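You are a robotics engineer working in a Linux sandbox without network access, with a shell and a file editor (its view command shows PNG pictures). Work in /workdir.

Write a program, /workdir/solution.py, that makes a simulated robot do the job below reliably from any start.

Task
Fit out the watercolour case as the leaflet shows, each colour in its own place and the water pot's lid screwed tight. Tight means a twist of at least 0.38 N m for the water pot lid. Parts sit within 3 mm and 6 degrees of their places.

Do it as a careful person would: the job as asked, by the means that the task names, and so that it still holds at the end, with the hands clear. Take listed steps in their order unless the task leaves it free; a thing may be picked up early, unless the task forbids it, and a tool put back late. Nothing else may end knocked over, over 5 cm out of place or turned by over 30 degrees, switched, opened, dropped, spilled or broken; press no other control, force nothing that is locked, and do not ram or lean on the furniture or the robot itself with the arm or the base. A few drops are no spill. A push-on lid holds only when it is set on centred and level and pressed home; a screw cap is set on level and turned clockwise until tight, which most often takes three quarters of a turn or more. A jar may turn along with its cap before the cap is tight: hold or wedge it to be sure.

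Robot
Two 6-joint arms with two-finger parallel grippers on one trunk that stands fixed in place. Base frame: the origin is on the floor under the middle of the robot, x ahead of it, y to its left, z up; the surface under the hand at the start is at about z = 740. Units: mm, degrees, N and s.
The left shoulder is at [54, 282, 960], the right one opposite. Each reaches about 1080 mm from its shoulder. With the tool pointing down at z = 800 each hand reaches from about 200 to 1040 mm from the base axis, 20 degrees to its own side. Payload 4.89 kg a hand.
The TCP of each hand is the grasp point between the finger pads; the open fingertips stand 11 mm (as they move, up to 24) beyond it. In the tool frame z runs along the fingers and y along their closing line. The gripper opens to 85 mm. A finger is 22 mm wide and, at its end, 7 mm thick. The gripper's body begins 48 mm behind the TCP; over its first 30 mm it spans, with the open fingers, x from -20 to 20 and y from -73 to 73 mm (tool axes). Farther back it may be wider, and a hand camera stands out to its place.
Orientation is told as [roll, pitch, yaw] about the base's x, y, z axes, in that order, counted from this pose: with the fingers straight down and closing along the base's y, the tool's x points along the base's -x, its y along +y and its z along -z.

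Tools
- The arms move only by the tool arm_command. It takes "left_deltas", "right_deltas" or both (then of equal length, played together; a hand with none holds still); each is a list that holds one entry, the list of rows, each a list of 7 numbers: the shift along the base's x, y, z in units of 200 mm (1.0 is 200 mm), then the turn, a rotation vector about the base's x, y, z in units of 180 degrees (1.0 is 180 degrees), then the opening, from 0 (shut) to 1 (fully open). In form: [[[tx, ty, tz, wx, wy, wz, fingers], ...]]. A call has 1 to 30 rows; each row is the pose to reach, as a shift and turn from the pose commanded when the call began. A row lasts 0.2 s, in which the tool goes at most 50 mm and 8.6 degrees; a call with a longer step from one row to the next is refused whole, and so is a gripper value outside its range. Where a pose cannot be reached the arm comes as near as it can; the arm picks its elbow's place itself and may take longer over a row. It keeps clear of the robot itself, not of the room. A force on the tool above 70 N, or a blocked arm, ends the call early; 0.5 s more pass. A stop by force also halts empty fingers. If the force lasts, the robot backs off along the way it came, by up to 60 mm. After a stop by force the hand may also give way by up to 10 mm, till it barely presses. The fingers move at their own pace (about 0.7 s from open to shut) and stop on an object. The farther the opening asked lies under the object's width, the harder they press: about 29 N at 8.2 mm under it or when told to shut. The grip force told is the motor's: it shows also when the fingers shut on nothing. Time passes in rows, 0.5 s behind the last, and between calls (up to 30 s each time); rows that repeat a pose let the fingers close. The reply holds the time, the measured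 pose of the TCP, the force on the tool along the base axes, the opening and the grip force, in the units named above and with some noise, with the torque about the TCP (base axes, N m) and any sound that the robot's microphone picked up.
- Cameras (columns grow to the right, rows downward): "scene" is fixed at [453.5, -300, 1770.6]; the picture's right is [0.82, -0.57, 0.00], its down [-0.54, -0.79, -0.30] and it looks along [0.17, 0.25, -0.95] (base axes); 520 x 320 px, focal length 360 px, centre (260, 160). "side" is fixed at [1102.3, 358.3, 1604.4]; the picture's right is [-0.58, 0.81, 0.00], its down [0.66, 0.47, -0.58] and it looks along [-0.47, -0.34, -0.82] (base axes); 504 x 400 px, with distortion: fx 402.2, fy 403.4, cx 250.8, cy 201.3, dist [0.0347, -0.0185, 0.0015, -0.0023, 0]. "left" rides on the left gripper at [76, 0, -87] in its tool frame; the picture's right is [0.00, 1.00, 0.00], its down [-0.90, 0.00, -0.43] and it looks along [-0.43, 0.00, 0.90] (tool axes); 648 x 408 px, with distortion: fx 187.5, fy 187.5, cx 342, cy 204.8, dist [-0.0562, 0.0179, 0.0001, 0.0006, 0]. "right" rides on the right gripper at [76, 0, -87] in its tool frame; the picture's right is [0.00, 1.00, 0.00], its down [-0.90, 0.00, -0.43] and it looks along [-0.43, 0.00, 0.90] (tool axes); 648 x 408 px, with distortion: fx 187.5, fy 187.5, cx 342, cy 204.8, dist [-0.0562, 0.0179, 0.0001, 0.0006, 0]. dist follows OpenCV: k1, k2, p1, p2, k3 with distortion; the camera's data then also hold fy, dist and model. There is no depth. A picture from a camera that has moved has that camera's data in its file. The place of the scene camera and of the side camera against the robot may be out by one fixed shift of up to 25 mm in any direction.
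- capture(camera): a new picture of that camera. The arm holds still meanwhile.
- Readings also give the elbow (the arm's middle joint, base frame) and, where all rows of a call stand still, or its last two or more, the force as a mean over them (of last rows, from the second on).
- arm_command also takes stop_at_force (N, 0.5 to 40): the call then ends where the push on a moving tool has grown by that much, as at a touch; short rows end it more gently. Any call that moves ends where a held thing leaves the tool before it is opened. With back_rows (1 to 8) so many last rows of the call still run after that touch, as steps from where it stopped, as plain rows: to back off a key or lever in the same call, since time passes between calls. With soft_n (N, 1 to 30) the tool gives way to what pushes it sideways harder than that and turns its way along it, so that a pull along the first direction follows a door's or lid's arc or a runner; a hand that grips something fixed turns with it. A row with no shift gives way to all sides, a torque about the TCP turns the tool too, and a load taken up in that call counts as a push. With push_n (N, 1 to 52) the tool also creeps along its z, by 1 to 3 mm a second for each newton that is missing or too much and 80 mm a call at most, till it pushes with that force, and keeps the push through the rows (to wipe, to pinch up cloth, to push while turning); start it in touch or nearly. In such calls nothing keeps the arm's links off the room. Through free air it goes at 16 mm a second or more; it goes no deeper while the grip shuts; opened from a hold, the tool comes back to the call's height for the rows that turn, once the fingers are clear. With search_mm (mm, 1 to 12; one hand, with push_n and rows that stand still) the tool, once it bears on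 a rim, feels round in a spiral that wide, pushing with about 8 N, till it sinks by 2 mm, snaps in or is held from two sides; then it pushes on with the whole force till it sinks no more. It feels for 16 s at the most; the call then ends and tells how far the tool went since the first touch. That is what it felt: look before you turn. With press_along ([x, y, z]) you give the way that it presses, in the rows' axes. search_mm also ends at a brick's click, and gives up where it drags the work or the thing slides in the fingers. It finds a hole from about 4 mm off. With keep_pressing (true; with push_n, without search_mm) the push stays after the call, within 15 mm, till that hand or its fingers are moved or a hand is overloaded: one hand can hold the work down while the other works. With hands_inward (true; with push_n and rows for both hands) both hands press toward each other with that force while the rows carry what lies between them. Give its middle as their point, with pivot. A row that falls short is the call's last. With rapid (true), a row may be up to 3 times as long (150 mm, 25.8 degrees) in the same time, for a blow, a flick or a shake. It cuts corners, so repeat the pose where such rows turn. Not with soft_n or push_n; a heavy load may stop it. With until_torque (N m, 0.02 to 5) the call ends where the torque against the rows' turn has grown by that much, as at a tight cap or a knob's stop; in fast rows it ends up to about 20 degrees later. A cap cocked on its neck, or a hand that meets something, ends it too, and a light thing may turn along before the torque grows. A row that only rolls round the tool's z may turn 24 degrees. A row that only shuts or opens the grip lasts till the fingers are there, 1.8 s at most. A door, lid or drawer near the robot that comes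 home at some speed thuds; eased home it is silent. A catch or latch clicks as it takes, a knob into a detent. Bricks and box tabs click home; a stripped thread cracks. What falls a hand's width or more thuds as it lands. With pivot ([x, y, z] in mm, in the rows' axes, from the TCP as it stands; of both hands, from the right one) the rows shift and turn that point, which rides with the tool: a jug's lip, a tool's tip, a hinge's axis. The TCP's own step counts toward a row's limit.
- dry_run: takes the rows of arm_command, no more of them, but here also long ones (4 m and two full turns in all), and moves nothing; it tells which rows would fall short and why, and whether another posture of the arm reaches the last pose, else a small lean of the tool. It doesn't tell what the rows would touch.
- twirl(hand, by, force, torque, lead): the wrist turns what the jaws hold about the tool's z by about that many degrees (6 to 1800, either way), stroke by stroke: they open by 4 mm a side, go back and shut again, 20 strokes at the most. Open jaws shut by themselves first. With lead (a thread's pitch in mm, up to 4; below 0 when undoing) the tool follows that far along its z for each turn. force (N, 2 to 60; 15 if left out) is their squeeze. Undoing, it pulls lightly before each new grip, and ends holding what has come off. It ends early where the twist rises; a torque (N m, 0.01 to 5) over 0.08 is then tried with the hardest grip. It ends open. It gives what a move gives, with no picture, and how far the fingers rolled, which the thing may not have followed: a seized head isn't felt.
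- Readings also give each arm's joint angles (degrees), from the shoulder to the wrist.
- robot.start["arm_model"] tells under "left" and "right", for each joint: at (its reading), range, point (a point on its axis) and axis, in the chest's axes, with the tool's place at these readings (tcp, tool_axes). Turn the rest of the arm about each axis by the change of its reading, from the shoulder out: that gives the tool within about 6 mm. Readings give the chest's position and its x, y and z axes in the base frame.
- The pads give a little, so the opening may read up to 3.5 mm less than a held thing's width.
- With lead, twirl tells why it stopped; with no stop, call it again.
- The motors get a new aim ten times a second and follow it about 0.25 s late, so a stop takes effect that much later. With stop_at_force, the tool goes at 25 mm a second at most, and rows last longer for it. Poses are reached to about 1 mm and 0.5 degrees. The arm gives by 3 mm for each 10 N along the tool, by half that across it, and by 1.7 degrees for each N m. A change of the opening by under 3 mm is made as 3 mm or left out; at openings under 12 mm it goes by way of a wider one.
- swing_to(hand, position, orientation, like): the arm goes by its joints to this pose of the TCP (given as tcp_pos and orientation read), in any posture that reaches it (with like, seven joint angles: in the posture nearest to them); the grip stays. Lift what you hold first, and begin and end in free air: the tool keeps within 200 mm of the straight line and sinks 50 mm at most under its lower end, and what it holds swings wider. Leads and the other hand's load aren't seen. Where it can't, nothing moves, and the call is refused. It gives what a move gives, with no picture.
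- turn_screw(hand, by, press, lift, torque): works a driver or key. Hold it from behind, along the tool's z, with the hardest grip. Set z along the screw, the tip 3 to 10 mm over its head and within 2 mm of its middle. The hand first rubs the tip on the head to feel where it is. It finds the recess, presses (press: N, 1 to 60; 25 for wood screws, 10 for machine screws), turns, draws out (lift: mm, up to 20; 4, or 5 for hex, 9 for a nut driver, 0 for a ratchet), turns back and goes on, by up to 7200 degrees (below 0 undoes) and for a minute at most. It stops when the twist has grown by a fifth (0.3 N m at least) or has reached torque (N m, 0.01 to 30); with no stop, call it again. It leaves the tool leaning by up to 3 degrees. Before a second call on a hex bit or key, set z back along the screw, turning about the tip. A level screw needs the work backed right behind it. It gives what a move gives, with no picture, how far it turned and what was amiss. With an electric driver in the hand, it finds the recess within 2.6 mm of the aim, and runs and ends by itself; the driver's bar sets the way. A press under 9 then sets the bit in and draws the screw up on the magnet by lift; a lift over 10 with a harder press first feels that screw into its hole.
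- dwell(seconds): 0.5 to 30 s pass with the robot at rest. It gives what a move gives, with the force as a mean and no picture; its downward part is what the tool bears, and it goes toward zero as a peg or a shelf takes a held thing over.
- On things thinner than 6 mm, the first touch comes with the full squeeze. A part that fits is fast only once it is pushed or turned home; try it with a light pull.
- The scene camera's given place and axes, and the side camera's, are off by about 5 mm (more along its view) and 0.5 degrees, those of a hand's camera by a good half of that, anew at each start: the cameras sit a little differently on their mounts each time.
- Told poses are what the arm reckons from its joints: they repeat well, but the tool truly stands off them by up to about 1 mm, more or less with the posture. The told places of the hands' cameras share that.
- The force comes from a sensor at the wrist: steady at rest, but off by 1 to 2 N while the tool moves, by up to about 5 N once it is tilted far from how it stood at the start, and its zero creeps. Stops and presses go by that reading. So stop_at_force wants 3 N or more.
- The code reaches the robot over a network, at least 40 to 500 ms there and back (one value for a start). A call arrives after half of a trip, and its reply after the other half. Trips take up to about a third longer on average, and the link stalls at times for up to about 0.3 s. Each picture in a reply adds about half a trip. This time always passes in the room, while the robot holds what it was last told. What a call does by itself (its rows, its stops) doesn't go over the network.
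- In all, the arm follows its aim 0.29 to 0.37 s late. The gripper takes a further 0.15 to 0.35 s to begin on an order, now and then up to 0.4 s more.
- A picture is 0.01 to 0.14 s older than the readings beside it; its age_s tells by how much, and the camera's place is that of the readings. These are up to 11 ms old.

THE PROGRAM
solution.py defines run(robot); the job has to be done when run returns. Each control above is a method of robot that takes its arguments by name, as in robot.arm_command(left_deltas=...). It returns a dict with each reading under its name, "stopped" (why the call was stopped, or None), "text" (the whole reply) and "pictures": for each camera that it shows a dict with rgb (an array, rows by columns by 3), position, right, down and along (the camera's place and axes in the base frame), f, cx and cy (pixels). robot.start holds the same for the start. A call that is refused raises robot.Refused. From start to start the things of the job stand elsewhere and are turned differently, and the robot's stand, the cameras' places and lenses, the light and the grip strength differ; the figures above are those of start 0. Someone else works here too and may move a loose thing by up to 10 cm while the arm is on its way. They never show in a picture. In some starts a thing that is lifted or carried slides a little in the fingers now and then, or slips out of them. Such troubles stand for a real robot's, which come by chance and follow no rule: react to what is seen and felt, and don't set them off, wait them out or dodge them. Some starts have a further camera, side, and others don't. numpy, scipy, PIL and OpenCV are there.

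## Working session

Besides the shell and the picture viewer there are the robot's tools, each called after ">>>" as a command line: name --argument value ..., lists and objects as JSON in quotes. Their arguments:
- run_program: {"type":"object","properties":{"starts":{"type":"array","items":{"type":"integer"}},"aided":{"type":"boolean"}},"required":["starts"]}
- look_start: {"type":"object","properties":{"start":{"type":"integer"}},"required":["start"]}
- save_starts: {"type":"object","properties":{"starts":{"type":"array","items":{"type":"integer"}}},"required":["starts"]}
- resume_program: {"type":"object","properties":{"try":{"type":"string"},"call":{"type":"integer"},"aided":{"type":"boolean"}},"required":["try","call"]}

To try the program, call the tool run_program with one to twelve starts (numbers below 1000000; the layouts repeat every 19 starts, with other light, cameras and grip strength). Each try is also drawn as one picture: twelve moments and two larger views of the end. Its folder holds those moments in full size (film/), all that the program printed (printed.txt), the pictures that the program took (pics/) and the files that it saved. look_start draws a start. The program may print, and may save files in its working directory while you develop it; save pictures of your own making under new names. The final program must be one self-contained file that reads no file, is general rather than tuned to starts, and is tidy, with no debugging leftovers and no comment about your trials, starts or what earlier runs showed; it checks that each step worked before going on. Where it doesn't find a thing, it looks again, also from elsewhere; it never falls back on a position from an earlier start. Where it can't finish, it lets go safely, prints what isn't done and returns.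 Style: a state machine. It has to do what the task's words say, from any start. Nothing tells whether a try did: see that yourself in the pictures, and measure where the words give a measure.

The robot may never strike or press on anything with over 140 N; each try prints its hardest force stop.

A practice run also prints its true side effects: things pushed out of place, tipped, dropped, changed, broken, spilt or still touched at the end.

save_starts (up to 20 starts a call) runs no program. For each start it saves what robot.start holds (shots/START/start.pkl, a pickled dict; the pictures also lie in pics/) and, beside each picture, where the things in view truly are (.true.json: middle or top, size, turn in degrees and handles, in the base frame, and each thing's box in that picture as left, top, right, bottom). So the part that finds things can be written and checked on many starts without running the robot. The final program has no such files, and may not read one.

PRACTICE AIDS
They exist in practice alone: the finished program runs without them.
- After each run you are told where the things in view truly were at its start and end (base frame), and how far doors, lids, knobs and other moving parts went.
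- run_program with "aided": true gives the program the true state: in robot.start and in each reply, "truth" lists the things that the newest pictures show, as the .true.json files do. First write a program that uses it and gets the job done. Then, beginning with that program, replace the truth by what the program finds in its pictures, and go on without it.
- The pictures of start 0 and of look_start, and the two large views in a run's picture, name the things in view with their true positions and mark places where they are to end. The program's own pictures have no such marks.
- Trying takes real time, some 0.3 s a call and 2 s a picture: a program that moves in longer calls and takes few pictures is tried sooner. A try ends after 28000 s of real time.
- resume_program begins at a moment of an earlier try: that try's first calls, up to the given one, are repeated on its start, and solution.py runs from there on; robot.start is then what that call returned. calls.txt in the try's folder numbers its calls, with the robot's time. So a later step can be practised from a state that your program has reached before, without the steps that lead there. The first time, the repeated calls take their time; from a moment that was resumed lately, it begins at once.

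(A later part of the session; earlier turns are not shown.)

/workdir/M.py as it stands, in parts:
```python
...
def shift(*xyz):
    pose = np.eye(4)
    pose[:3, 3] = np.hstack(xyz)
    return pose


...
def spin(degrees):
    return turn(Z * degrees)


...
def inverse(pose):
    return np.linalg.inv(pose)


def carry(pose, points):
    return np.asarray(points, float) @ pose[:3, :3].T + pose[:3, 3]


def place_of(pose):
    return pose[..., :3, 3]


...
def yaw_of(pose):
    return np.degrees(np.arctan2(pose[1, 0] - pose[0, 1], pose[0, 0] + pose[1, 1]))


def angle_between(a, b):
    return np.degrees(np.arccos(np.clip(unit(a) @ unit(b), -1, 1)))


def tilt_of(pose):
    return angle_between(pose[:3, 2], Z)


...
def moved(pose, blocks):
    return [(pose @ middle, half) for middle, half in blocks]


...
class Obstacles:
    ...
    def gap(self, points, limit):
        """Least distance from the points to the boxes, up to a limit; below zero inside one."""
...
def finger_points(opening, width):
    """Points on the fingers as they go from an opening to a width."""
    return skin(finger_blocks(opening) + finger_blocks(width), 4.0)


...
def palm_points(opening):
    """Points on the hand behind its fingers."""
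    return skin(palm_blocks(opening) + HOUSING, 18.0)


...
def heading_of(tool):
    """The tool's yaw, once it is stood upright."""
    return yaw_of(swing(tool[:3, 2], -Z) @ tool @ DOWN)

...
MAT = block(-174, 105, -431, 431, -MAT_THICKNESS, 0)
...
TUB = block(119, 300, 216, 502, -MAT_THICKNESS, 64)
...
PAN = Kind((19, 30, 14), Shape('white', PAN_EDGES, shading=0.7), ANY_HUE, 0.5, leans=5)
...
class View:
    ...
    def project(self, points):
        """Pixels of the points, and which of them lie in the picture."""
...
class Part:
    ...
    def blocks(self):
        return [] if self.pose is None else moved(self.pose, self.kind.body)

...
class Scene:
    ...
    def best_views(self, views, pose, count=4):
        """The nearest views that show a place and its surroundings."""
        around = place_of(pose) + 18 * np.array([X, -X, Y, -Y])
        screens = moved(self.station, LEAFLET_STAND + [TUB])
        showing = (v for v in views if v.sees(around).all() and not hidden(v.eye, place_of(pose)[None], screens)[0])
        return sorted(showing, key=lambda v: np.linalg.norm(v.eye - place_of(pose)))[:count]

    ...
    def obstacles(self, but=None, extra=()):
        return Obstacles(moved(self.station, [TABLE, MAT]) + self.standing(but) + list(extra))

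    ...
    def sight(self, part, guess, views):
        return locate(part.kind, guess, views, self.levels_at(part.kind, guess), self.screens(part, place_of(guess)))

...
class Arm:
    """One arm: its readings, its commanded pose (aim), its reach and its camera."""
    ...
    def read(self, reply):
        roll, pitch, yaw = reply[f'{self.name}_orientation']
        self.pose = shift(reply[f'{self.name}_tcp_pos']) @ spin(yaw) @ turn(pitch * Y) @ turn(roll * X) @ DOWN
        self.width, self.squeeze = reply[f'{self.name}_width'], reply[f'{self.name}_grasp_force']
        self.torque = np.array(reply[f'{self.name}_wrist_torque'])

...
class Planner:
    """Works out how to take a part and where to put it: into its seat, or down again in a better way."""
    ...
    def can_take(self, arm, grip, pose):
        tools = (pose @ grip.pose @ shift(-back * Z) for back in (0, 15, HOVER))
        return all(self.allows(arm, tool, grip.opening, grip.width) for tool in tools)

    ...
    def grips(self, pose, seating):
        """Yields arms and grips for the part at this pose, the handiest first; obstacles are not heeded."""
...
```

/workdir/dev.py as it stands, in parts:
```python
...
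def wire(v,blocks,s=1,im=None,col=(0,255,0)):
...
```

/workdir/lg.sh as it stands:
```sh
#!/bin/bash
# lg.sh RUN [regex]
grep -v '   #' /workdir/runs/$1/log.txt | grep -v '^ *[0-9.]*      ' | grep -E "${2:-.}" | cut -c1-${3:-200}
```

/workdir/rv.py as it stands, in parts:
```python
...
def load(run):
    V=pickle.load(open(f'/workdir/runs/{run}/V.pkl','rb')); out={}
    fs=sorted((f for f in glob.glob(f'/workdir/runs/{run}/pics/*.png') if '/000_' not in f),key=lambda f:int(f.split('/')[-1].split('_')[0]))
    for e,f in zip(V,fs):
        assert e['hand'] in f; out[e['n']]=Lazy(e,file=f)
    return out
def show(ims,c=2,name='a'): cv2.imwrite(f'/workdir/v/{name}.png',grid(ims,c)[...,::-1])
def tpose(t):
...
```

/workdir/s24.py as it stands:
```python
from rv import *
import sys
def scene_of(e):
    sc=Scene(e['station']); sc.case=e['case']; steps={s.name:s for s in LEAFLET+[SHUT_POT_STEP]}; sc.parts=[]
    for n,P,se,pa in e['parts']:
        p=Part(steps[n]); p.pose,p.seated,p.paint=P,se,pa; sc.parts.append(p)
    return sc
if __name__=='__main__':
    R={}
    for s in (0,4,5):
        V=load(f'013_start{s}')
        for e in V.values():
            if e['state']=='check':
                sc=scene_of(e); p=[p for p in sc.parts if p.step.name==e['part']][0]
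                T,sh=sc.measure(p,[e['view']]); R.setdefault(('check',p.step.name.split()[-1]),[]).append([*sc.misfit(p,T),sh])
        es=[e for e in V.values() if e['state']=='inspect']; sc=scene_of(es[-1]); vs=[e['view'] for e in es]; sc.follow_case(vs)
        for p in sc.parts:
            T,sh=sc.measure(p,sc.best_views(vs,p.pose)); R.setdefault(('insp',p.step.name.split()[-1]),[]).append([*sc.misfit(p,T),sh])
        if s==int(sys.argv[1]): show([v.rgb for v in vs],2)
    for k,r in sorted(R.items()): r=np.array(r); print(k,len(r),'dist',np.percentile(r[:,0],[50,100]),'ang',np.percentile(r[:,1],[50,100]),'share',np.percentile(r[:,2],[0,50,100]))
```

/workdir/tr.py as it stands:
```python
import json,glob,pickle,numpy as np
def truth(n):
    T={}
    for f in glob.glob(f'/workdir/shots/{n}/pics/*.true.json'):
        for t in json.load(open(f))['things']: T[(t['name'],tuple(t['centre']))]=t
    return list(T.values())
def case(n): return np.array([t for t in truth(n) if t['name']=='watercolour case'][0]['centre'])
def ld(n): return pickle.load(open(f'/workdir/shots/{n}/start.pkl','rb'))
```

```bash
cd /workdir
./lg.sh 019_start9 . 170 | sed -n '16,60p'
```

```text
 133.4 bring front rail cpu11
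 137.0   held -0.2 -0.3 TRUE pan rail e[ 0.9 -0.5 -0.1] t0 y-90.0 case (716.6 -160.3 749.1|t0.0 y0.0)
 137.0 seat front rail cpu11
 141.9   height 0.3
 145.2 check front rail cpu11
 145.2 seek front rail cpu11
 153.8   case (716.6 -160.3 749.1|t0.0 y-0.0) mounts [array([ 1.5, -0.3,  1.8]), array([-1.5, -0.9,  4.9])]
 153.8 look white pan cpu12
 158.3   seen (773.1 131.7 756.1|t0.0 y115.2) 0.83 TRUE white paint pan e[ 1.1 -0.3  0.1] t0 y115.0 plan right False (773.1 131.7 779.8|t0.0 h25.2) > (656.0 224.8 779.8|t
 158.3 take white pan cpu12
 166.4 bring white pan cpu12
 169.0 lay white pan cpu12
 173.2   height 3.1
 176.7 look white pan cpu12
 179.3   seen (656.2 225.0 756.1|t0.0 y119.7) 0.74 TRUE white paint pan e[ 1.2 -0.   0.1] t0 y120.0 plan right False (656.2 225.0 779.8|t0.0 h29.7) > (656.0 224.8 779.8|t
 179.3 look white pan cpu12
 192.7   seen (519.0 203.1 749.6|t90.0 y29.7) 0.64 TRUE black paint pan e[0.  0.1 0.6] t90 y-94.0 plan left False (524.9 206.5 774.7|t15.0 h-150.3) > (677.2 114.8 773.8|t
 192.7 look white pan cpu12
 197.4   seen (522.3 137.0 749.6|t90.0 y14.9) 0.58 TRUE pink paint pan e[-0.7 -0.   0.6] t90 y36.0 plan left False (529.9 139.0 771.2|t20.0 h-165.1) > (671.2 106.0 773.7|
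 197.4 look white pan cpu13
 201.8   seen (519.1 203.2 749.6|t90.0 y29.5) 0.64 TRUE black paint pan e[0.1 0.2 0.6] t90 y-94.0 plan left False (524.9 206.5 774.7|t15.0 h-150.5) > (677.2 114.8 773.8|t
 201.8 look white pan cpu13
 206.5   seen (522.2 136.9 749.6|t90.0 y14.8) 0.58 TRUE pink paint pan e[-0.8 -0.1  0.6] t90 y36.0 plan left False (529.8 138.9 771.2|t20.0 h-165.2) > (671.2 106.0 773.7|
 206.5 look white pan cpu13
 210.9   seen (519.0 203.2 749.6|t90.0 y28.6) 0.65 TRUE black paint pan e[0.  0.2 0.6] t90 y-94.0 plan left False (525.0 206.4 774.7|t15.0 h-151.4) > (677.2 114.8 773.8|t
 210.9 look white pan cpu14
 215.5   seen (521.9 136.9 749.6|t90.0 y14.4) 0.58 TRUE pink paint pan e[-1.1 -0.1  0.6] t90 y36.0 plan left False (529.5 138.9 771.2|t20.0 h-165.6) > (671.2 106.0 773.7|
 215.5 look white pan cpu14
 219.9   seen (519.0 203.3 749.6|t90.0 y29.3) 0.66 TRUE black paint pan e[-0.   0.3  0.6] t90 y-94.0 plan left False (524.8 206.6 774.7|t15.0 h-150.7) > (677.2 114.8 773.
 219.9 look white pan cpu14
 224.6   seen (521.9 136.8 749.6|t90.0 y14.8) 0.58 TRUE pink paint pan e[-1.1 -0.2  0.6] t90 y36.0 plan left False (529.5 138.8 771.2|t20.0 h-165.2) > (671.2 106.0 773.7|
 224.6 look white pan cpu15
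 228.9   seen (519.1 203.0 749.6|t90.0 y29.5) 0.63 TRUE black paint pan e[0.1 0.  0.6] t90 y-94.0 plan left False (525.0 206.3 774.7|t15.0 h-150.5) > (677.2 114.8 773.8|t
 228.9 look white pan cpu15
 233.7   seen (522.8 136.8 749.6|t90.0 y16.7) 0.45 TRUE pink paint pan e[-0.2 -0.2  0.6] t90 y36.0 plan left False (530.3 139.0 771.2|t20.0 h-163.3) > (671.2 106.0 773.7|
 233.7 look white pan cpu15
 238.1   seen (518.7 203.2 749.6|t90.0 y29.5) 0.69 TRUE black paint pan e[-0.3  0.2  0.6] t90 y-94.0 plan left False (524.5 206.6 774.7|t15.0 h-150.5) > (677.2 114.8 773.
 238.1 look white pan cpu16
 242.9   seen (523.3 137.2 749.6|t90.0 y16.2) 0.50 TRUE pink paint pan e[0.3 0.2 0.6] t90 y36.0 plan left False (529.7 139.1 774.7|t15.0 h-163.8) > (677.2 114.8 773.8|t55
 242.9 look white pan cpu16
 247.3   seen (519.1 203.2 749.6|t90.0 y28.4) 0.65 TRUE black paint pan e[0.1 0.2 0.6] t90 y-94.0 plan left False (525.1 206.4 774.7|t15.0 h-151.6) > (677.2 114.8 773.8|t
 247.3 look white pan cpu16
 252.1   seen (522.6 137.0 749.6|t90.0 y13.4) 0.62 TRUE pink paint pan e[-0.4 -0.   0.6] t90 y36.0 plan left False (529.1 138.6 774.7|t15.0 h-166.6) > (677.2 114.8 773.8|
 252.1 look white pan cpu17
 256.4   seen (518.5 203.1 749.6|t90.0 y29.2) 0.66 TRUE black paint pan e[-0.5  0.1  0.6] t90 y-94.0 plan left False (524.4 206.4 774.7|t15.0 h-150.8) > (677.2 114.8 773.
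```

```bash
cd /workdir && ./lg.sh 019_start14 'seen|SETBACK|shadows|height' 215 | sed -n '5,42p'
```

```text
 202.6   SETBACK no way to take it
 231.6   seen (723.4 201.1 755.4|t0.0 y103.9) 0.63 TRUE white paint pan e[ 0.4  0.1 -0.6] t0 y-77.0 plan left False (723.4 201.1 779.1|t0.0 h13.9) > (730.7 221.1 779.0|t0.0 h-0.1) w19/33
 235.4   shadows [np.float32(0.1827743), None]
 241.2   seen (612.0 339.1 746.4|t0.0 y10.5) 0.70 TRUE red paint pan e[-1.   0.1 -0.6] t180 y11.0 plan left False (612.0 339.1 769.4|t0.0 h10.5) > (705.8 287.1 778.4|t0.0 h-0.1) w30/44
 244.7   shadows [None, np.float32(0.0009277463)]
 250.3   seen (613.0 339.2 746.4|t180.0 y17.1) 0.62 TRUE red paint pan e[ 0.   0.2 -0.6] t180 y11.0 plan left False (603.5 337.4 767.2|t25.0 h10.4) > (724.7 287.1 772.1|t55.0 h-0.1) w30/44
 269.8   height -1.2
 280.1   seen (707.1 286.9 757.9|t90.0 y-1.2) 0.51 TRUE red paint pan e[ 0.1 -0.1 -0.1] t90 y-1.0 plan left False (699.2 287.0 779.5|t20.0 h-1.2) > (723.4 287.1 773.0|t50.0 h-0.1) w30/44
 287.4   SETBACK the fingers met something
 302.5   seen (707.2 286.8 757.9|t90.0 y-0.6) 0.50 TRUE red paint pan e[ 0.2 -0.2 -0.1] t90 y-1.0 plan left False (695.7 286.9 777.8|t30.0 h-0.6) > (720.6 287.1 775.8|t40.0 h-0.1) w30/44
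 309.6   SETBACK the fingers met something
 327.5   seen (706.9 286.8 757.9|t90.0 y-0.9) 0.49 TRUE red paint pan e[-0.1 -0.2 -0.1] t90 y-1.0 plan left False (692.2 287.0 775.5|t40.0 h-0.9) > (720.6 287.1 774.5|t40.0 h-0.1) w30/44
 334.3   SETBACK the fingers met something
 350.2   seen (707.2 286.8 757.9|t90.0 y-1.0) 0.49 TRUE red paint pan e[ 0.2 -0.2 -0.1] t90 y-1.0 plan left False (699.3 286.9 779.5|t20.0 h-1.0) > (723.4 287.1 773.0|t50.0 h-0.1) w30/44
 357.5   SETBACK the fingers met something
 372.9   seen (707.3 286.8 757.9|t90.0 y-1.2) 0.47 TRUE red paint pan e[ 0.3 -0.2 -0.1] t90 y-1.0 plan left False (700.9 286.9 781.6|t15.0 h-1.2) > (725.9 287.1 772.2|t55.0 h-0.1) w30/44
 380.5   SETBACK the fingers met something
 395.3   seen (707.1 286.9 757.9|t90.0 y-0.5) 0.48 TRUE red paint pan e[ 0.1 -0.1 -0.1] t90 y-1.0 plan left False (695.6 287.0 777.8|t30.0 h-0.5) > (720.6 287.1 775.8|t40.0 h-0.1) w30/44
 402.4   SETBACK the fingers met something
 419.9   seen (706.8 286.5 757.9|t90.0 y-0.5) 0.49 TRUE red paint pan e[-0.2 -0.5 -0.1] t90 y-1.0 plan left False (693.6 286.6 776.7|t35.0 h-0.5) > (719.0 287.1 777.0|t35.0 h-0.1) w30/44
 426.9   SETBACK the fingers met something
 443.1   seen (706.9 287.0 757.9|t90.0 y0.5) 0.46 TRUE red paint pan e[-0.1  0.  -0.1] t90 y-1.0 plan left False (690.6 286.9 774.2|t45.0 h0.5) > (719.0 287.1 775.7|t35.0 h-0.1) w30/44
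 449.6   SETBACK the fingers met something
 465.8   SETBACK it is not where it was seen
 483.0   seen (819.0 290.9 755.4|t0.0 y118.4) 0.70 TRUE beige paint pan e[-0.  -0.1 -0.6] t0 y118.0 plan left False (819.0 290.9 779.1|t0.0 h28.4) > (780.9 309.0 779.0|t0.0 h-0.1) w19/33
 486.7   shadows [np.float32(0.1767981), None]
 493.8   seen (722.8 200.6 755.4|t0.0 y101.9) 0.66 TRUE white paint pan e[-0.2 -0.4 -0.6] t0 y-77.0 plan left True (722.8 200.6 778.4|t0.0 h101.9) > (860.1 111.5 789.4|t0.0 h89.9) w30/44
 512.4   height -0.2
 522.2   seen (688.1 312.4 755.4|t0.0 y33.6) 0.60 TRUE yellow paint pan e[-0.9  0.4 -0.6] t0 y-146.0 plan left True (688.1 312.4 778.4|t0.0 h33.6) > (860.0 84.3 789.4|t0.0 h89.9) w30/44
 529.1   SETBACK the fingers met something
 546.9   seen (688.0 312.1 755.4|t0.0 y33.7) 0.60 TRUE yellow paint pan e[-1.   0.1 -0.6] t0 y-146.0 plan left True (688.0 312.1 778.4|t0.0 h-146.3) > (860.2 85.2 789.4|t0.0 h-90.1) w30/44
 553.8   SETBACK the fingers met something
 571.2   seen (688.1 312.5 755.4|t0.0 y33.6) 0.70 TRUE yellow paint pan e[-0.9  0.5 -0.6] t0 y-146.0 plan left True (688.1 312.5 778.4|t0.0 h33.6) > (860.2 85.6 789.4|t0.0 h89.9) w30/44
 578.0   SETBACK the fingers met something
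 595.8   seen (688.2 311.9 755.4|t0.0 y33.7) 0.66 TRUE yellow paint pan e[-0.8 -0.1 -0.6] t0 y-146.0 plan left True (688.2 311.9 778.4|t0.0 h-146.3) > (860.4 85.1 789.4|t0.0 h-90.1) w30/44
 602.6   SETBACK the fingers met something
 620.0   seen (688.1 312.3 755.4|t0.0 y33.5) 0.66 TRUE yellow paint pan e[-0.9  0.3 -0.6] t0 y-146.0 plan left True (688.1 312.3 778.4|t0.0 h33.5) > (859.9 85.5 789.4|t0.0 h89.9) w30/44
 626.8   SETBACK the fingers met something
```

```bash
cd /workdir && L=runs/019_start14/log.txt; for t in $(grep -E '  case \(' $L | awk '{print $1}' | sed -n '1p;4p;5p;13p;14p'); do echo == $t; grep -E "^ *$t      .* pan " $L | awk '{printf "%s %s %s %s %s %s %s| ", $2,$4,$5,$6,$7,$8,$9} END{print ""}'; done; ./lg.sh 019_start14 . 120 | sed -n '1,36p' | grep -v seen
```

```text
== 94.3
white (920.8 -145.6 754.4|t56.0 y-47.0) 0.54 ?| yellow (613.9 338.9 745.5|t12.0 y9.0) 0.60 ?| orange (787.7 383.8 755.4|t0.0 y100.0) 0.57 | red (722.6 200.8 755.4|t0.0 y102.8) 0.62 ?| pink (767.1 494.2 746.4|t0.0 y124.5) 0.53 | purple (865.0 376.7 755.4|t0.0 y42.1) 0.64 | blue (810.4 236.9 755.4|t0.0 y21.4) 0.64 | teal (818.3 439.4 746.4|t0.0 y147.6) 0.62 | green (676.1 142.1 755.4|t0.0 y139.4) 0.60 | beige (819.5 290.6 755.4|t0.0 y118.3) 0.57 ?| brown (723.7 409.3 755.4|t0.0 y33.6) 0.55 | black (625.7 239.9 749.8|t18.7 y102.0) 0.76 | 
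== 219.6
white (722.6 200.8 755.4|t0.0 y102.8) 0.62 ?| yellow (613.9 338.9 745.5|t12.0 y9.0) 0.60 ?| orange (787.7 383.8 755.4|t0.0 y100.0) 0.57 | red (927.8 -365.2 755.4|t0.0 y104.2) 0.60 | pink (767.1 494.2 746.4|t0.0 y124.5) 0.53 | purple (865.0 376.7 755.4|t0.0 y42.1) 0.64 | blue (810.1 235.8 755.4|t0.0 y21.2) 0.69 | teal (818.3 439.4 746.4|t0.0 y147.6) 0.62 | green (676.7 141.2 755.4|t0.0 y138.3) 0.55 | beige (819.0 289.2 755.4|t0.0 y117.7) 0.51 ?| brown (723.7 409.3 755.4|t0.0 y33.6) 0.55 | black (625.7 239.9 749.8|t18.7 y102.0) 0.76 | 
== 296.4
white (722.8 201.6 755.4|t0.0 y102.7) 0.58 | yellow (707.9 286.5 757.9|t90.0 y1.1) 0.50 ?| orange (786.6 382.7 755.4|t0.0 y100.7) 0.52 | red (927.8 -365.2 755.4|t0.0 y104.2) 0.60 | pink (767.4 494.1 746.4|t0.0 y125.0) 0.65 | purple (864.4 376.0 755.4|t0.0 y43.2) 0.69 | blue (809.4 236.8 755.4|t0.0 y21.6) 0.65 | teal (818.3 439.4 746.4|t0.0 y147.6) 0.62 | green (676.7 141.2 755.4|t0.0 y138.3) 0.55 | beige (818.3 290.6 755.4|t0.0 y119.4) 0.66 ?| brown (723.9 409.0 755.4|t0.0 y32.9) 0.64 | black (625.6 239.2 748.5|t19.1 y101.7) 0.75 | 
== 476.5
white (722.8 201.7 755.4|t0.0 y102.1) 0.60 | yellow (688.6 312.1 755.4|t0.0 y34.1) 0.57 | orange (786.7 383.0 755.4|t0.0 y100.5) 0.52 | red (927.8 -365.2 755.4|t0.0 y104.2) 0.60 | pink (767.2 494.6 746.4|t0.0 y124.7) 0.65 | purple (864.4 376.1 755.4|t0.0 y42.7) 0.68 | blue (809.5 237.0 755.4|t0.0 y21.3) 0.67 | teal (818.3 439.4 746.4|t0.0 y147.6) 0.62 | green (676.7 141.2 755.4|t0.0 y138.3) 0.55 | beige (818.3 290.8 755.4|t0.0 y118.6) 0.66 ?| brown (723.8 409.4 755.4|t0.0 y32.7) 0.61 | black (625.4 239.8 748.9|t19.4 y101.7) 0.75 | 
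== 538.0
white (860.2 111.2 766.4|t0.0 y89.9) 0.66 S| yellow (688.2 312.2 755.4|t0.0 y34.3) 0.55 | orange (786.5 383.5 755.4|t0.0 y99.5) 0.48 | red (927.8 -365.2 755.4|t0.0 y104.2) 0.60 | pink (767.2 494.6 746.4|t0.0 y124.7) 0.65 | purple (864.4 376.1 755.4|t0.0 y42.7) 0.68 | blue (809.6 237.3 755.4|t0.0 y22.1) 0.63 | teal (818.3 439.4 746.4|t0.0 y147.6) 0.62 | green (676.1 142.9 755.4|t0.0 y138.9) 0.63 | beige (818.2 291.0 755.4|t0.0 y119.2) 0.68 | brown (723.8 409.3 755.4|t0.0 y32.8) 0.61 | black (625.4 239.3 748.7|t19.0 y100.9) 0.72 | 
   0.0 set_up None cpu1
  94.3   case (815.2 -10.1 748.4|t0.0 y-0.1) mounts [array([ 1.4, -0.4, -2.8]), array([-0. , -1. , -0.3])]
  94.3 look back rail cpu13
 110.7 take back rail cpu13
 120.5 bring back rail cpu13
 124.1   held 0.2 0.0 TRUE pan rail e[ 0.3 -0.7 -0.3] t0 y-90.0 case (814.7 -9.9 748.4|t0.0 y-0.3)
 124.1 seat back rail cpu13
 129.9   height 0.8
 133.6 check back rail cpu13
 133.6 seek back rail cpu13
 149.4   case (815.2 -9.8 748.4|t0.0 y0.0) mounts [array([ 1.4, -0.4, -2.8]), array([-0. , -1. , -0.3])]
 149.4 look front rail cpu14
 161.2 take front rail cpu14
 171.2 bring front rail cpu14
 175.2   held -0.4 -0.4 TRUE pan rail e[ 0.6 -0.7 -0.3] t0 y-89.0 case (814.8 -10.0 748.4|t0.0 y-0.2)
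 175.2 seat front rail cpu14
 180.9   height 0.0
 184.8 check front rail cpu14
 184.8 seek front rail cpu14
 202.6   case (815.3 -9.9 748.4|t0.0 y-0.1) mounts [array([ 1.4, -0.4, -2.8]), array([-0. , -1. , -0.3])]
 202.6 look white pan cpu15
 202.6   SETBACK no way to take it
 202.6 recover white pan cpu16
 202.6 seek white pan cpu16
 219.6   case (815.7 -9.9 748.4|t0.0 y-0.3) mounts [array([ 1.4, -0.4, -2.8]), array([-0. , -1. , -0.3])]
 219.6 look white pan cpu18
 231.6 peep white pan cpu18
 235.4   shadows [np.float32(0.1827743), None]
 235.4 look yellow pan cpu18
 241.2 peep white pan cpu19
 244.7   shadows [None, np.float32(0.0009277463)]
 244.7 look yellow pan cpu19
```

```bash
cd /workdir && for s in 6 7 8 9 10 11 12 14 15 16 17 18; do L=runs/019_start$s/log.txt; t=$(grep -E '  case \(' $L | awk '{print $1}' | head -1); echo "== $s $t: $(grep -E "^ *$t      " $L | awk '{s=$NF; if (s=="?") s=$(NF-1)"?"; printf "%s ", s}')"; done
```

```text
== 6 91.3: 0.73 0.61 0.68? 0.58 0.50? 0.59 0.84 0.83 0.78 0.82 0.70 0.73? 0.74 0.78 0.61 0.62 0.62 0.63 0.72 
== 7 93.6: 0.65 0.66 0.67? 0.74 0.68 0.70 0.83 0.62 0.64 0.82 0.77 0.68? 0.71 0.80 0.63 0.57 0.59 0.66 0.90 
== 8 90.1: 0.77 0.84 0.67? 0.78? 0.76 0.73 0.64 0.77 0.70 0.64 0.78 0.73? 0.69 0.72 0.74 0.68 0.74 0.57 0.82 
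== 9 77.6: 0.76 0.78 0.58? 0.60 0.62 0.74 0.70? 0.75 0.68 0.79 0.74 0.65? 0.75 0.65? 0.79 0.66 0.74 0.62 0.66 
== 10 86.1: 0.71 0.75 0.69? 0.56 0.49 0.57 0.55 0.61 0.61 0.64 0.56 0.59? 0.58 0.51 0.69 0.63 0.66 0.67 0.77 
== 11 98.3: 0.78 0.85 0.66? 0.57 0.49 0.52 0.69 0.62 0.64 0.66 0.54 0.53? 0.58 0.59 0.75 0.70 0.79 0.66 0.90 
== 12 72.8: 0.70 0.71 0.67? 0.82 0.65 0.67 0.78 0.77 0.72 0.72 0.66 0.76? 0.73 0.75 0.73 0.59 0.77 0.68 0.88 
== 14 94.3: 0.67 0.61 0.54? 0.60? 0.57 0.62? 0.53 0.64 0.64 0.62 0.60 0.57? 0.55 0.76 0.63 0.64 0.64 0.59 0.89 
== 15 90.1: 0.80 0.82 0.65? 0.56 0.62 0.66 0.80 0.70 0.76 0.73 0.83 0.61? 0.68 0.68 0.76 0.64 0.79 0.69 0.76 
== 16 74.5: 0.75 0.78 0.75? 0.65 0.61 0.65 0.66 0.77 0.79 0.78 0.67 0.59? 0.79 0.68 0.70 0.65 0.42 0.66 0.78 
== 17 92.3: 0.78 0.78 0.62? 0.60 0.69 0.66 0.59 0.74 0.60 0.73 0.75 0.64? 0.71 0.76 0.73 0.66 0.72 0.65 0.76 
== 18 76.6: 0.61 0.66 0.66? 0.56 0.70 0.74 0.66 0.68 0.72 0.69 0.80 0.71? 0.67 0.62 0.70 0.72 0.68 0.67 0.91 
```

```bash
cd /workdir && export OMP_NUM_THREADS=1 && cat >> rv.py <<'E'
def crop(v,point,blocks=(),s=3,r=50):
    c=v.project(np.array(point,float))[0].astype(int).clip(0,[647,407])
    im=wire(v,blocks,s); return np.pad(im,((r*s,r*s),(r*s,r*s),(0,0)))[c[1]*s:c[1]*s+2*r*s,c[0]*s:c[0]*s+2*r*s]
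E
cat > s33.py <<'E'
from s24 import *
V=load('019_start14')
es=list(V.values()); vs=[x['view'] for x in es if x['state']=='set_up']
e1=[e for e in es if e['state']=='look'][0]; sc=scene_of(e1)
g1=[p for p in sc.parts if p.step.name=='white pan'][0].pose
e2=[e for e in es if e['state']=='peep'][0]; sc2=scene_of(e2); g2=[p for p in sc2.parts if p.step.name=='red pan'][0].pose
v2=[x['view'] for x in es if x['state']=='seek' and x['part']=='white pan'][:4]
ims=[crop(v,place_of(g1),moved(g1,PAN.body)) for v in sc.best_views(vs,g1)]
ims+=[crop(v,place_of(g2),moved(g2,PAN.body)) for v in sc.best_views(v2,g2)]
g=shift(687,313,755.4)@spin(33)
ims+=[crop(v,place_of(g)) for v in sc.best_views(vs,g)]
print(len(ims), sc.sight(sc.parts[3],g,sc.best_views(vs,g)))
show(ims,4)
E
python s33.py
```

```text
12 Sighting(share=np.float64(0.4895315110385704), pose=array([[  0.84,  -0.54,   0.  , 687.15],
       [  0.54,   0.84,   0.  , 312.73],
       [ -0.  ,  -0.  ,   1.  , 755.39],
       [  0.  ,   0.  ,   0.  ,   1.  ]]), paint=array([6.32, 4.26, 5.07, 6.53, 6.74, 7.01, 7.16, 7.06, 6.56, 5.05, 6.23, 6.86]))
```

View /workdir/v/a.png

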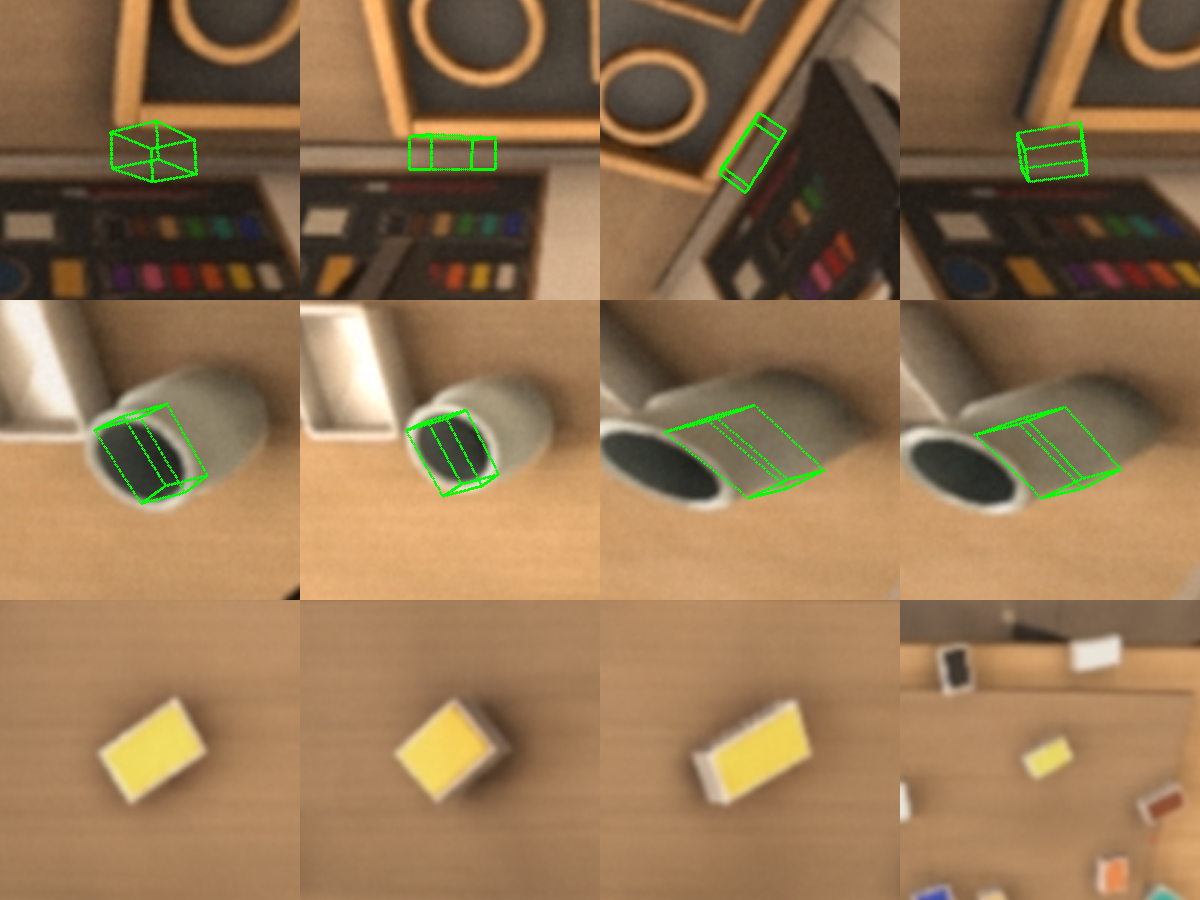

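```bash
cd /workdir && export OMP_NUM_THREADS=1 && python - <<'E'
s=open('rv.py').read()
s=s.replace("    return out\n","    for h in ('left','right'):\n        L=[e for e in out.values() if e['hand']==h]\n        for e in L: e['wood'],e['mount']=L[-1]['wood'],L[-1]['mount']\n    return out\n",1)
open('rv.py','w').write(s)
E
cat > s34.py <<'E'
from s24 import *
from tr import ld
V=load('019_start12')
e=list(V.values())[-1]
sc=scene_of(e)
p=[p for p in sc.parts if p.step.name=='blue pan'][0]
if p.pose is None:
    for x in list(V.values())[::-1]:
        sc=scene_of(x); p=[p for p in sc.parts if p.step.name=='blue pan'][0]
        if p.pose is not None: break
print(place_of(p.pose),tilt_of(p.pose),yaw_of(p.pose),place_of(inverse(sc.station)@p.pose))
class R: start=ld(12)
arms=Arm(R,'left'),Arm(R,'right')
pl=Planner(sc,arms,p); rows=[]
for arm,g in pl.grips(p.pose,False):
    t=p.pose@g.pose
    f,pa=pl.obstacles.gap(carry(t,finger_points(g.opening,g.width)),9),pl.obstacles.gap(carry(t,palm_points(g.opening)),20)
    rows.append((min(f-1,pa-4),g.width,g.opening,angle_between(t[:3,2],-Z),heading_of(t),t[2,3],f,pa,pl.can_take(arm,g,p.pose)))
for w in (14,19,30): print(np.array(sorted([r for r in rows if r[1]==w],reverse=True)[:3]))
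vs=[x['view'] for x in V.values() if x['state']=='seek'][-8:]
show([crop(v,place_of(p.pose),p.blocks()+moved(sc.station,[TUB,MAT]),2,110) for v in sc.best_views(vs,p.pose)[:3]],3)
E
python s34.py
```

```text
[740.02 380.9  746.98] 0.00011875742834210366 89.47137305257044 [ 75.55 440.97  -1.96]
[]
[[ -0.47  19.    33.     0.    -0.53 773.64   0.53  20.     0.  ]
 [ -0.47  19.    28.     0.    -0.53 773.64   0.53  20.     0.  ]
 [ -0.47  19.    25.     0.    -0.53 773.64   0.53  20.     0.  ]]
[[-12.64  30.    36.    15.    89.47 772.1   -1.72  -8.64   0.  ]
 [-12.64  30.    36.    15.   -90.53 772.1   -1.72  -8.64   0.  ]
 [-12.68  30.    36.    10.    89.47 772.59  -1.42  -8.68   0.  ]]
```

View /workdir/v/a.png

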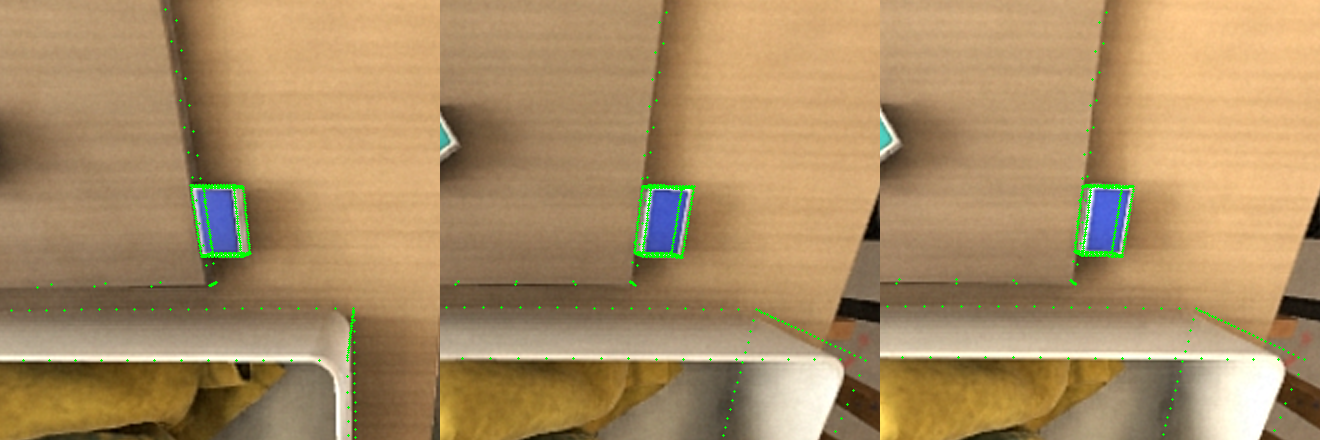

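```bash
cd /workdir && ./lg.sh 019_start16 'seen|SETBACK|held|height|NOTSE' 190 | awk '$1>470' | cut -c1-185
```

```text
 472.6   height 0.6
 480.8   seen (739.0 135.7 755.6|t0.0 y126.6) 0.84 TRUE green paint pan e[-1.   0.7 -0.4] t0 y127.0 plan right True (739.0 135.7 778.6|t0.0 h-53.4) > (796.4 -41.0 789.6|t0.0 h-89.7) w30
 491.5   held 0.0 0.3 TRUE green paint pan e[-0.3  0.7 -0. ] t0 y90.0 case (812.7 -109.7 748.6|t0.0 y0.2)
 496.1   height 0.3
 503.6   seen (691.0 62.5 755.6|t0.0 y139.3) 0.73 TRUE beige paint pan e[-1.   0.5 -0.4] t0 y-40.0 plan right True (691.0 62.5 778.6|t0.0 h-40.7) > (796.5 -67.2 789.6|t0.0 h-89.8) w30/4
 514.4   held 0.0 -10.0 TRUE beige paint pan e[-0.4  0.8 -0.3] t1 y-89.0 case (812.8 -108.9 748.6|t0.0 y0.3)
 514.4   SETBACK it slid in the fingers
 524.8   height -0.0
 531.2   seen (730.2 121.9 755.6|t0.0 y-150.1) 0.75 TRUE beige paint pan e[-0.8  0.9 -0.4] t0 y30.0 plan right True (730.2 121.9 778.6|t0.0 h29.9) > (796.6 -66.5 789.6|t0.0 h90.3) w30/4
 542.4   held 0.1 0.1 TRUE beige paint pan e[-0.4  0.5 -0.6] t1 y90.0 case (812.7 -109.0 748.6|t0.0 y0.4)
 547.5   height -0.2
 555.1   SETBACK it is not where it was seen
 574.1   seen (794.7 150.8 755.6|t0.0 y148.4) 0.74 TRUE brown paint pan e[-0.3 -0.2 -0.4] t0 y-31.0 plan left True (794.7 150.8 778.6|t0.0 h-31.6) > (797.3 -93.3 789.6|t0.0 h-89.9) w30/
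 585.3   held -0.3 0.2 TRUE brown paint pan e[-0.2  0.3 -0.4] t1 y-89.0 case (813.6 -110.0 748.6|t0.0 y0.2)
 590.1   height -0.4
 599.6   seen (814.0 397.6 746.6|t0.0 y155.5) 0.77 TRUE black paint pan e[ 0.  -0.4 -0.4] t0 y-24.0 plan left True (812.1 398.5 771.0|t5.0 h-24.5) > (797.7 -117.4 791.0|t5.0 h-89.8) w30
 611.5   held 0.7 1.1 TRUE black paint pan e[ 0.2 -0.4  0.1] t1 y-90.0 case (813.8 -110.1 748.6|t0.0 y0.1)
 616.4   height 0.3
 631.0   seen (879.4 -309.2 758.6|t0.0 y-0.0) 0.63  plan right True (879.4 -309.2 779.4|t0.0 h-0.0) > (859.9 -166.3 787.4|t0.0 h0.1) w26/40
 641.5   held -10.3 None  case (813.7 -109.1 748.6|t0.0 y0.2)
 645.2   height 4.3
 658.8   seen (881.6 -469.2 756.1|t0.0 y65.1) 0.70 TRUE china mixing dish e[-0.4  0.8  0.1] t0 y65.0 plan right True (881.6 -469.2 777.0|t0.0 h65.1) > (797.1 -197.4 785.0|t0.0 h90.2) w4
 669.6   held 1.2 2.6 TRUE china mixing dish e[-0.5  1.1  3.1] t0 y90.0 case (813.4 -109.3 748.6|t0.0 y0.2)
 673.4   height 4.0
 693.1   SETBACK it does not go into its seat
 701.7   height 4.1
 716.4   seen (678.4 -317.8 756.1|t0.0 y0.1) 0.69 TRUE china mixing dish e[-0.6  1.2  0.1] t0 y0.0 plan right True (678.4 -317.8 777.0|t0.0 h0.1) > (795.2 -197.7 785.0|t0.0 h90.0) w40/5
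 728.6   held 1.2 1.9 TRUE china mixing dish e[-0.8  0.8  0.8] t0 y90.0 case (812.0 -109.8 748.6|t0.0 y0.0)
 733.0   height 2.0
 742.0   seen (838.1 -597.9 756.2|t96.3 y-113.9) 0.68  plan right False (837.9 -604.9 770.1|t26.4 h93.9) > (853.8 -442.2 780.4|t60.0 h-90.1) w39/53
 747.2   seen (838.3 -597.7 758.9|t90.0 y-112.5) 0.46  plan right False (837.6 -603.1 773.5|t20.4 h94.1) > (853.8 -442.2 780.4|t60.0 h-90.1) w39/53
 758.9   SETBACK stopped in row 14 (right hand): the held thing left the tool; the commanded pose is now the measured one
 775.2   seen (962.8 -480.0 765.7|t7.3 y54.4) 0.44  plan right True (960.9 -480.1 781.2|t7.3 h-5.6) > (858.0 -224.0 793.2|t0.0 h0.0) w39/53
 787.4   held None None  case (812.2 -109.3 748.6|t0.0 y0.1)
 790.5   height 7.0
 810.3   SETBACK it does not go into its seat
 817.0   height 5.3
 831.9   SETBACK it is not where it was seen
 838.0   SETBACK no way to take it
 896.9   NOTSEATED beige pan 4
 906.0   seen (795.3 -67.1 766.6|t0.0 y-89.5) 0.60 TRUE beige paint pan e[-0.7  0.9 -0.4] t0 y90.0 plan right True (795.3 -69.4 792.5|t5.0 h-89.5) > (796.4 -65.0 792.5|t5.0 h90.0) w30/4
```

```bash
cd /workdir && export OMP_NUM_THREADS=1 && awk '$1>=634 && $1<=702' runs/019_start16/log.txt | grep '#' | cut -c1-250 | sed 's/; the commanded pose.*//' ; awk '$1>=750 && $1<=764' runs/019_start16/log.txt | grep -v '      ' | cut -c1-230; awk '$1>=776 && $1<=822' runs/019_start16/log.txt | grep '#' | cut -c1-230
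```

```text
 635.4    #392 r 12 {'stop_at_force': 6} o40 [879.0, -308.6, 779.4] [0.2, -0.1, -0.1] F [-0.5, 0.2, 0.7] T [-0.04, -0.08, -0.01] w 39.6 0.1  
 637.0    #393 r 2  o16 [879.0, -308.6, 779.7] [0.2, -0.2, -0.1] F [-0.6, 0.1, 1.2] T [0.0, -0.08, -0.01] w 18.9 9.3  
 637.0    #394 pic right
 639.0    #395 r 6  o16 [879.8, -308.5, 819.4] [0.2, -0.1, -0.1] F [-0.6, -0.8, -0.4] T [0.1, -0.09, 0.0] w 18.9 9.2  
 641.5    #396 r 9  o16 [859.2, -166.6, 812.3] [0.0, -0.1, -0.1] F [-0.7, -0.3, 0.7] T [0.03, -0.09, 0.0] w 18.9 9.3  
 641.5    #397 pic right
 642.7    #398 r 2  o16 [860.0, -165.6, 805.1] [0.0, -0.1, 0.0] F [-0.5, -0.4, 0.4] T [0.06, -0.07, 0.0] w 18.9 8.9  
 645.2    #399 r 14 {'stop_at_force': 4} o16 [859.7, -165.6, 791.7] [0.0, -0.1, 0.0] F [-1.0, 0.0, 1.6] T [0.0, -0.07, 0.01] w 18.9 9.5 stopped in row 10 (right hand): the force on the tool changed by as much as was asked
 650.7    #400 r 3 {'push_n': 8, 'search_mm': 4} o16 [858.1, -166.6, 787.7] [0.4, -0.8, -0.1] F [0.2, -0.4, 0.7] T [0.04, -0.04, 0.0] w 18.5 9.4 stopped in row 3 (right hand): it sank and bears again, or is held from two sides
 652.1    #401 r 2  o33 [858.1, -166.6, 787.8] [0.4, -0.8, -0.1] F [-0.2, -0.4, 0.3] T [0.05, -0.03, -0.01] w 33.1 0.1  
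 654.0    #402 r 6  o33 [857.9, -166.9, 832.3] [0.4, -0.8, -0.1] F [0.1, -0.1, -0.4] T [0.01, 0.01, -0.01] w 33.1 0.1  
 654.0    #403 pic right
 656.9    #404 r 10  o54 [889.1, -367.5, 842.1] [-0.2, 0.0, 65.1] F [-1.0, 0.3, 0.5] T [-0.05, -0.15, -0.01] w 54.0 0.0  
 656.9    #405 pic right
 658.8    #406 r 6  o54 [881.1, -469.0, 822.1] [-0.2, 0.0, 65.0] F [-0.4, -0.1, 0.6] T [0.0, -0.05, -0.01] w 54.0 0.0  
 658.8    #407 pic right
 660.1    #408 r 2  o54 [881.9, -468.8, 812.4] [-0.3, 0.0, 65.0] F [-0.4, -0.5, 0.7] T [0.08, -0.07, -0.01] w 54.0 0.0  
 663.1    #409 r 12 {'stop_at_force': 6} o54 [882.2, -469.1, 777.1] [-0.3, 0.0, 65.0] F [-0.4, -0.5, 1.0] T [0.07, -0.06, 0.01] w 54.0 0.1  
 664.6    #410 r 2  o30 [882.2, -469.0, 777.3] [-0.3, 0.0, 65.0] F [-0.4, -0.5, 1.4] T [0.07, -0.07, 0.01] w 40.0 38.0  
 664.6    #411 pic right
 666.5    #412 r 6  o30 [881.6, -469.0, 816.9] [-0.2, 0.0, 65.0] F [-0.3, -0.3, -0.6] T [0.03, -0.04, -0.02] w 40.0 37.5  
 669.6    #413 r 12  o30 [797.5, -197.9, 810.0] [0.1, 0.0, 90.3] F [-0.2, -0.7, -0.2] T [0.09, -0.02, -0.01] w 40.0 37.8  
 669.6    #414 pic right
 670.8    #415 r 2  o30 [797.4, -197.8, 803.7] [0.1, 0.0, 90.3] F [-0.6, -0.1, 0.5] T [0.01, -0.08, 0.0] w 40.0 38.0  
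 673.4    #416 r 14 {'stop_at_force': 4} o30 [797.4, -197.9, 789.0] [0.1, 0.0, 90.3] F [-0.7, -0.5, 1.1] T [0.08, -0.07, 0.0] w 40.0 37.5 stopped in row 10 (right hand): the force on the tool changed by as much as was asked
 690.6    #417 r 3 {'push_n': 8, 'search_mm': 4} o30 [796.4, -196.6, 788.8] [-0.4, 0.9, 91.7] F [2.0, 1.0, 3.3] T [0.06, -0.04, -0.49] w 40.0 37.9  
 691.5    #418 r 1  o30 [796.4, -196.7, 788.9] [-0.5, 0.9, 91.8] F [2.4, 1.6, -0.1] T [-0.01, -0.12, -0.46] w 40.0 37.7  
 693.1    #419 r 5  o30 [795.4, -197.3, 818.4] [-0.3, 1.1, 92.7] F [-0.5, -0.2, 0.0] T [0.03, -0.07, -0.01] w 40.0 38.3  
 694.0    #420 r 1  o30 [795.3, -196.8, 818.7] [-0.3, 1.1, 92.6] F [-0.4, -0.1, -0.2] T [0.01, -0.05, -0.02] w 40.0 37.4  
 698.1    #421 r 17  o30 [678.6, -318.1, 803.0] [-0.2, 0.0, 0.2] F [-0.4, -0.1, 0.4] T [0.01, -0.05, 0.0] w 40.0 37.6  
 699.1    #422 r 2  o30 [678.5, -317.8, 795.6] [-0.2, 0.0, 0.2] F [-0.6, -0.3, 0.7] T [0.05, -0.09, -0.01] w 40.0 37.6  
 701.7    #423 r 14 {'stop_at_force': 4} o30 [678.7, -317.9, 781.1] [-0.2, 0.0, 0.2] F [0.2, 0.0, 1.0] T [0.01, 0.0, 0.0] w 40.0 37.8 stopped in row 10 (right hand): the force on the tool changed by as much as was asked
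 751.8    #459 r 12 {'stop_at_force': 6} o53 [837.9, -603.0, 773.7] [-4.5, -19.8, 95.3] F [-0.3, -0.2, 0.2] T [0.03, -0.08, -0.02] w 52.8 0.0  
 753.8    #460 r 2  o29 [837.9, -603.1, 773.9] [-4.5, -19.8, 95.3] F [-0.1, -0.3, 0.3] T [0.03, -0.05, -0.01] w 36.0 33.6  
 755.7    #461 r 6  o29 [837.3, -602.7, 813.7] [-4.5, -19.8, 95.3] F [0.2, -0.4, -0.5] T [0.08, -0.01, -0.01] w 36.0 34.1  
 755.7 bring water pot cpu29
 758.9    #462 r 22  o29 [845.1, -532.7, 845.9] [36.4, -10.8, 11.9] F [-0.1, -1.2, 0.0] T [0.16, -0.04, -0.02] w 27.2 0.1 stopped in row 14 (right hand): the held thing left the tool; the commanded pose is now the measured one 
 758.9   SETBACK stopped in row 14 (right hand): the held thing left the tool; the commanded pose is now the measured one
 758.9 recover water pot cpu29
 759.7    #463 r 1  o29 [845.2, -533.0, 845.9] [36.4, -11.0, 12.0] F [0.1, -1.0, -0.1] T [0.14, -0.04, -0.01] w 27.2 0.3  
 761.4    #464 r 2  o53 [845.2, -533.0, 845.9] [36.4, -11.0, 12.0] F [0.1, -1.0, -0.2] T [0.14, -0.02, 0.0] w 53.2 0.0  
 763.3    #465 r 6  o53 [845.4, -532.9, 890.9] [36.4, -10.9, 12.0] F [0.5, -0.5, 0.4] T [0.04, 0.03, 0.03] w 52.8 0.0  
 763.3 seek water pot cpu29
 776.6    #478 r 2  o53 [956.7, -480.3, 816.3] [0.9, -7.1, -5.9] F [-0.6, 0.1, 0.7] T [0.0, -0.08, 0.0] w 53.2 0.0  
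 779.6    #479 r 12 {'stop_at_force': 6} o53 [961.0, -479.4, 780.8] [0.9, -7.0, -5.8] F [-0.7, -0.1, 1.2] T [0.02, -0.09, -0.01] w 52.8 0.1  
 781.9    #480 r 2  o29 [960.9, -479.5, 781.2] [0.9, -7.0, -5.8] F [-0.7, -0.2, 1.2] T [0.02, -0.1, -0.01] w 37.6 42.2  
 781.9    #481 pic right
 783.9    #482 r 6  o29 [961.1, -479.5, 821.0] [0.9, -7.0, -5.8] F [-0.6, -0.2, -0.4] T [0.03, -0.1, 0.01] w 37.6 41.6  
 787.4    #483 r 14  o29 [857.3, -224.2, 818.4] [0.2, -0.4, 0.0] F [-0.1, -0.3, 0.7] T [0.04, -0.02, 0.0] w 37.6 42.3  
 787.4    #484 pic right
 788.6    #485 r 2  o29 [858.2, -224.0, 811.4] [0.2, -0.4, 0.0] F [-0.7, -0.4, 0.4] T [0.06, -0.1, 0.0] w 37.6 42.5  
 790.5    #486 r 14 {'stop_at_force': 4} o29 [858.4, -223.9, 800.2] [0.2, -0.4, 0.0] F [-0.8, -0.3, 1.6] T [0.02, -0.12, 0.0] w 37.6 42.1 stopped in row 6 (right hand): the force on the tool changed by as much as was asked; the co
 807.7    #487 r 3 {'push_n': 8, 'search_mm': 4} o29 [858.3, -226.8, 798.3] [0.9, -0.4, 2.6] F [-2.1, 11.4, 9.3] T [0.18, 0.0, 0.11] w 37.6 42.3  
 808.6    #488 r 1  o29 [858.0, -227.1, 798.4] [1.0, -0.4, 2.7] F [-0.4, 11.6, 4.1] T [0.25, -0.08, 0.11] w 37.6 42.6  
 810.3    #489 r 5  o29 [858.0, -231.6, 825.7] [-0.1, -0.1, 2.6] F [-0.3, 0.0, -0.2] T [-0.01, -0.04, -0.01] w 37.6 42.5  
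 811.1    #490 r 1  o29 [857.9, -231.8, 826.8] [-0.1, -0.2, 2.6] F [0.0, -0.1, -0.3] T [0.02, 0.0, 0.0] w 37.6 41.9  
 813.6    #491 r 9  o29 [728.7, -340.9, 811.0] [0.3, 0.0, 0.0] F [-0.1, -0.2, 0.0] T [0.03, -0.01, 0.0] w 37.6 42.1  
 814.7    #492 r 2  o29 [729.9, -340.3, 803.7] [0.3, 0.0, 0.0] F [-0.3, -0.3, 0.9] T [0.04, -0.03, 0.01] w 37.6 41.6  
 817.0    #493 r 14 {'stop_at_force': 4} o29 [729.1, -340.6, 790.5] [0.3, 0.0, 0.0] F [-0.4, -0.2, 1.1] T [0.02, -0.06, 0.0] w 37.6 42.1 stopped in row 8 (right hand): the force on the tool changed by as much as was asked; the com
 818.4    #494 r 2  o46 [729.1, -340.6, 790.5] [0.3, 0.0, 0.0] F [-0.4, 0.1, 1.1] T [-0.03, -0.06, 0.0] w 46.0 0.1  
 820.3    #495 r 6  o46 [729.2, -340.7, 835.5] [0.3, 0.0, 0.0] F [-0.2, 0.0, -0.3] T [-0.01, -0.02, -0.01] w 46.0 0.0  
 822.0    #496 r 5  o85 [859.2, -288.9, 851.2] [-0.2, -0.3, 0.0] F [-0.2, -0.4, 0.7] T [0.04, -0.04, -0.01] w 84.8 0.1  
 822.0    #497 pic right
```

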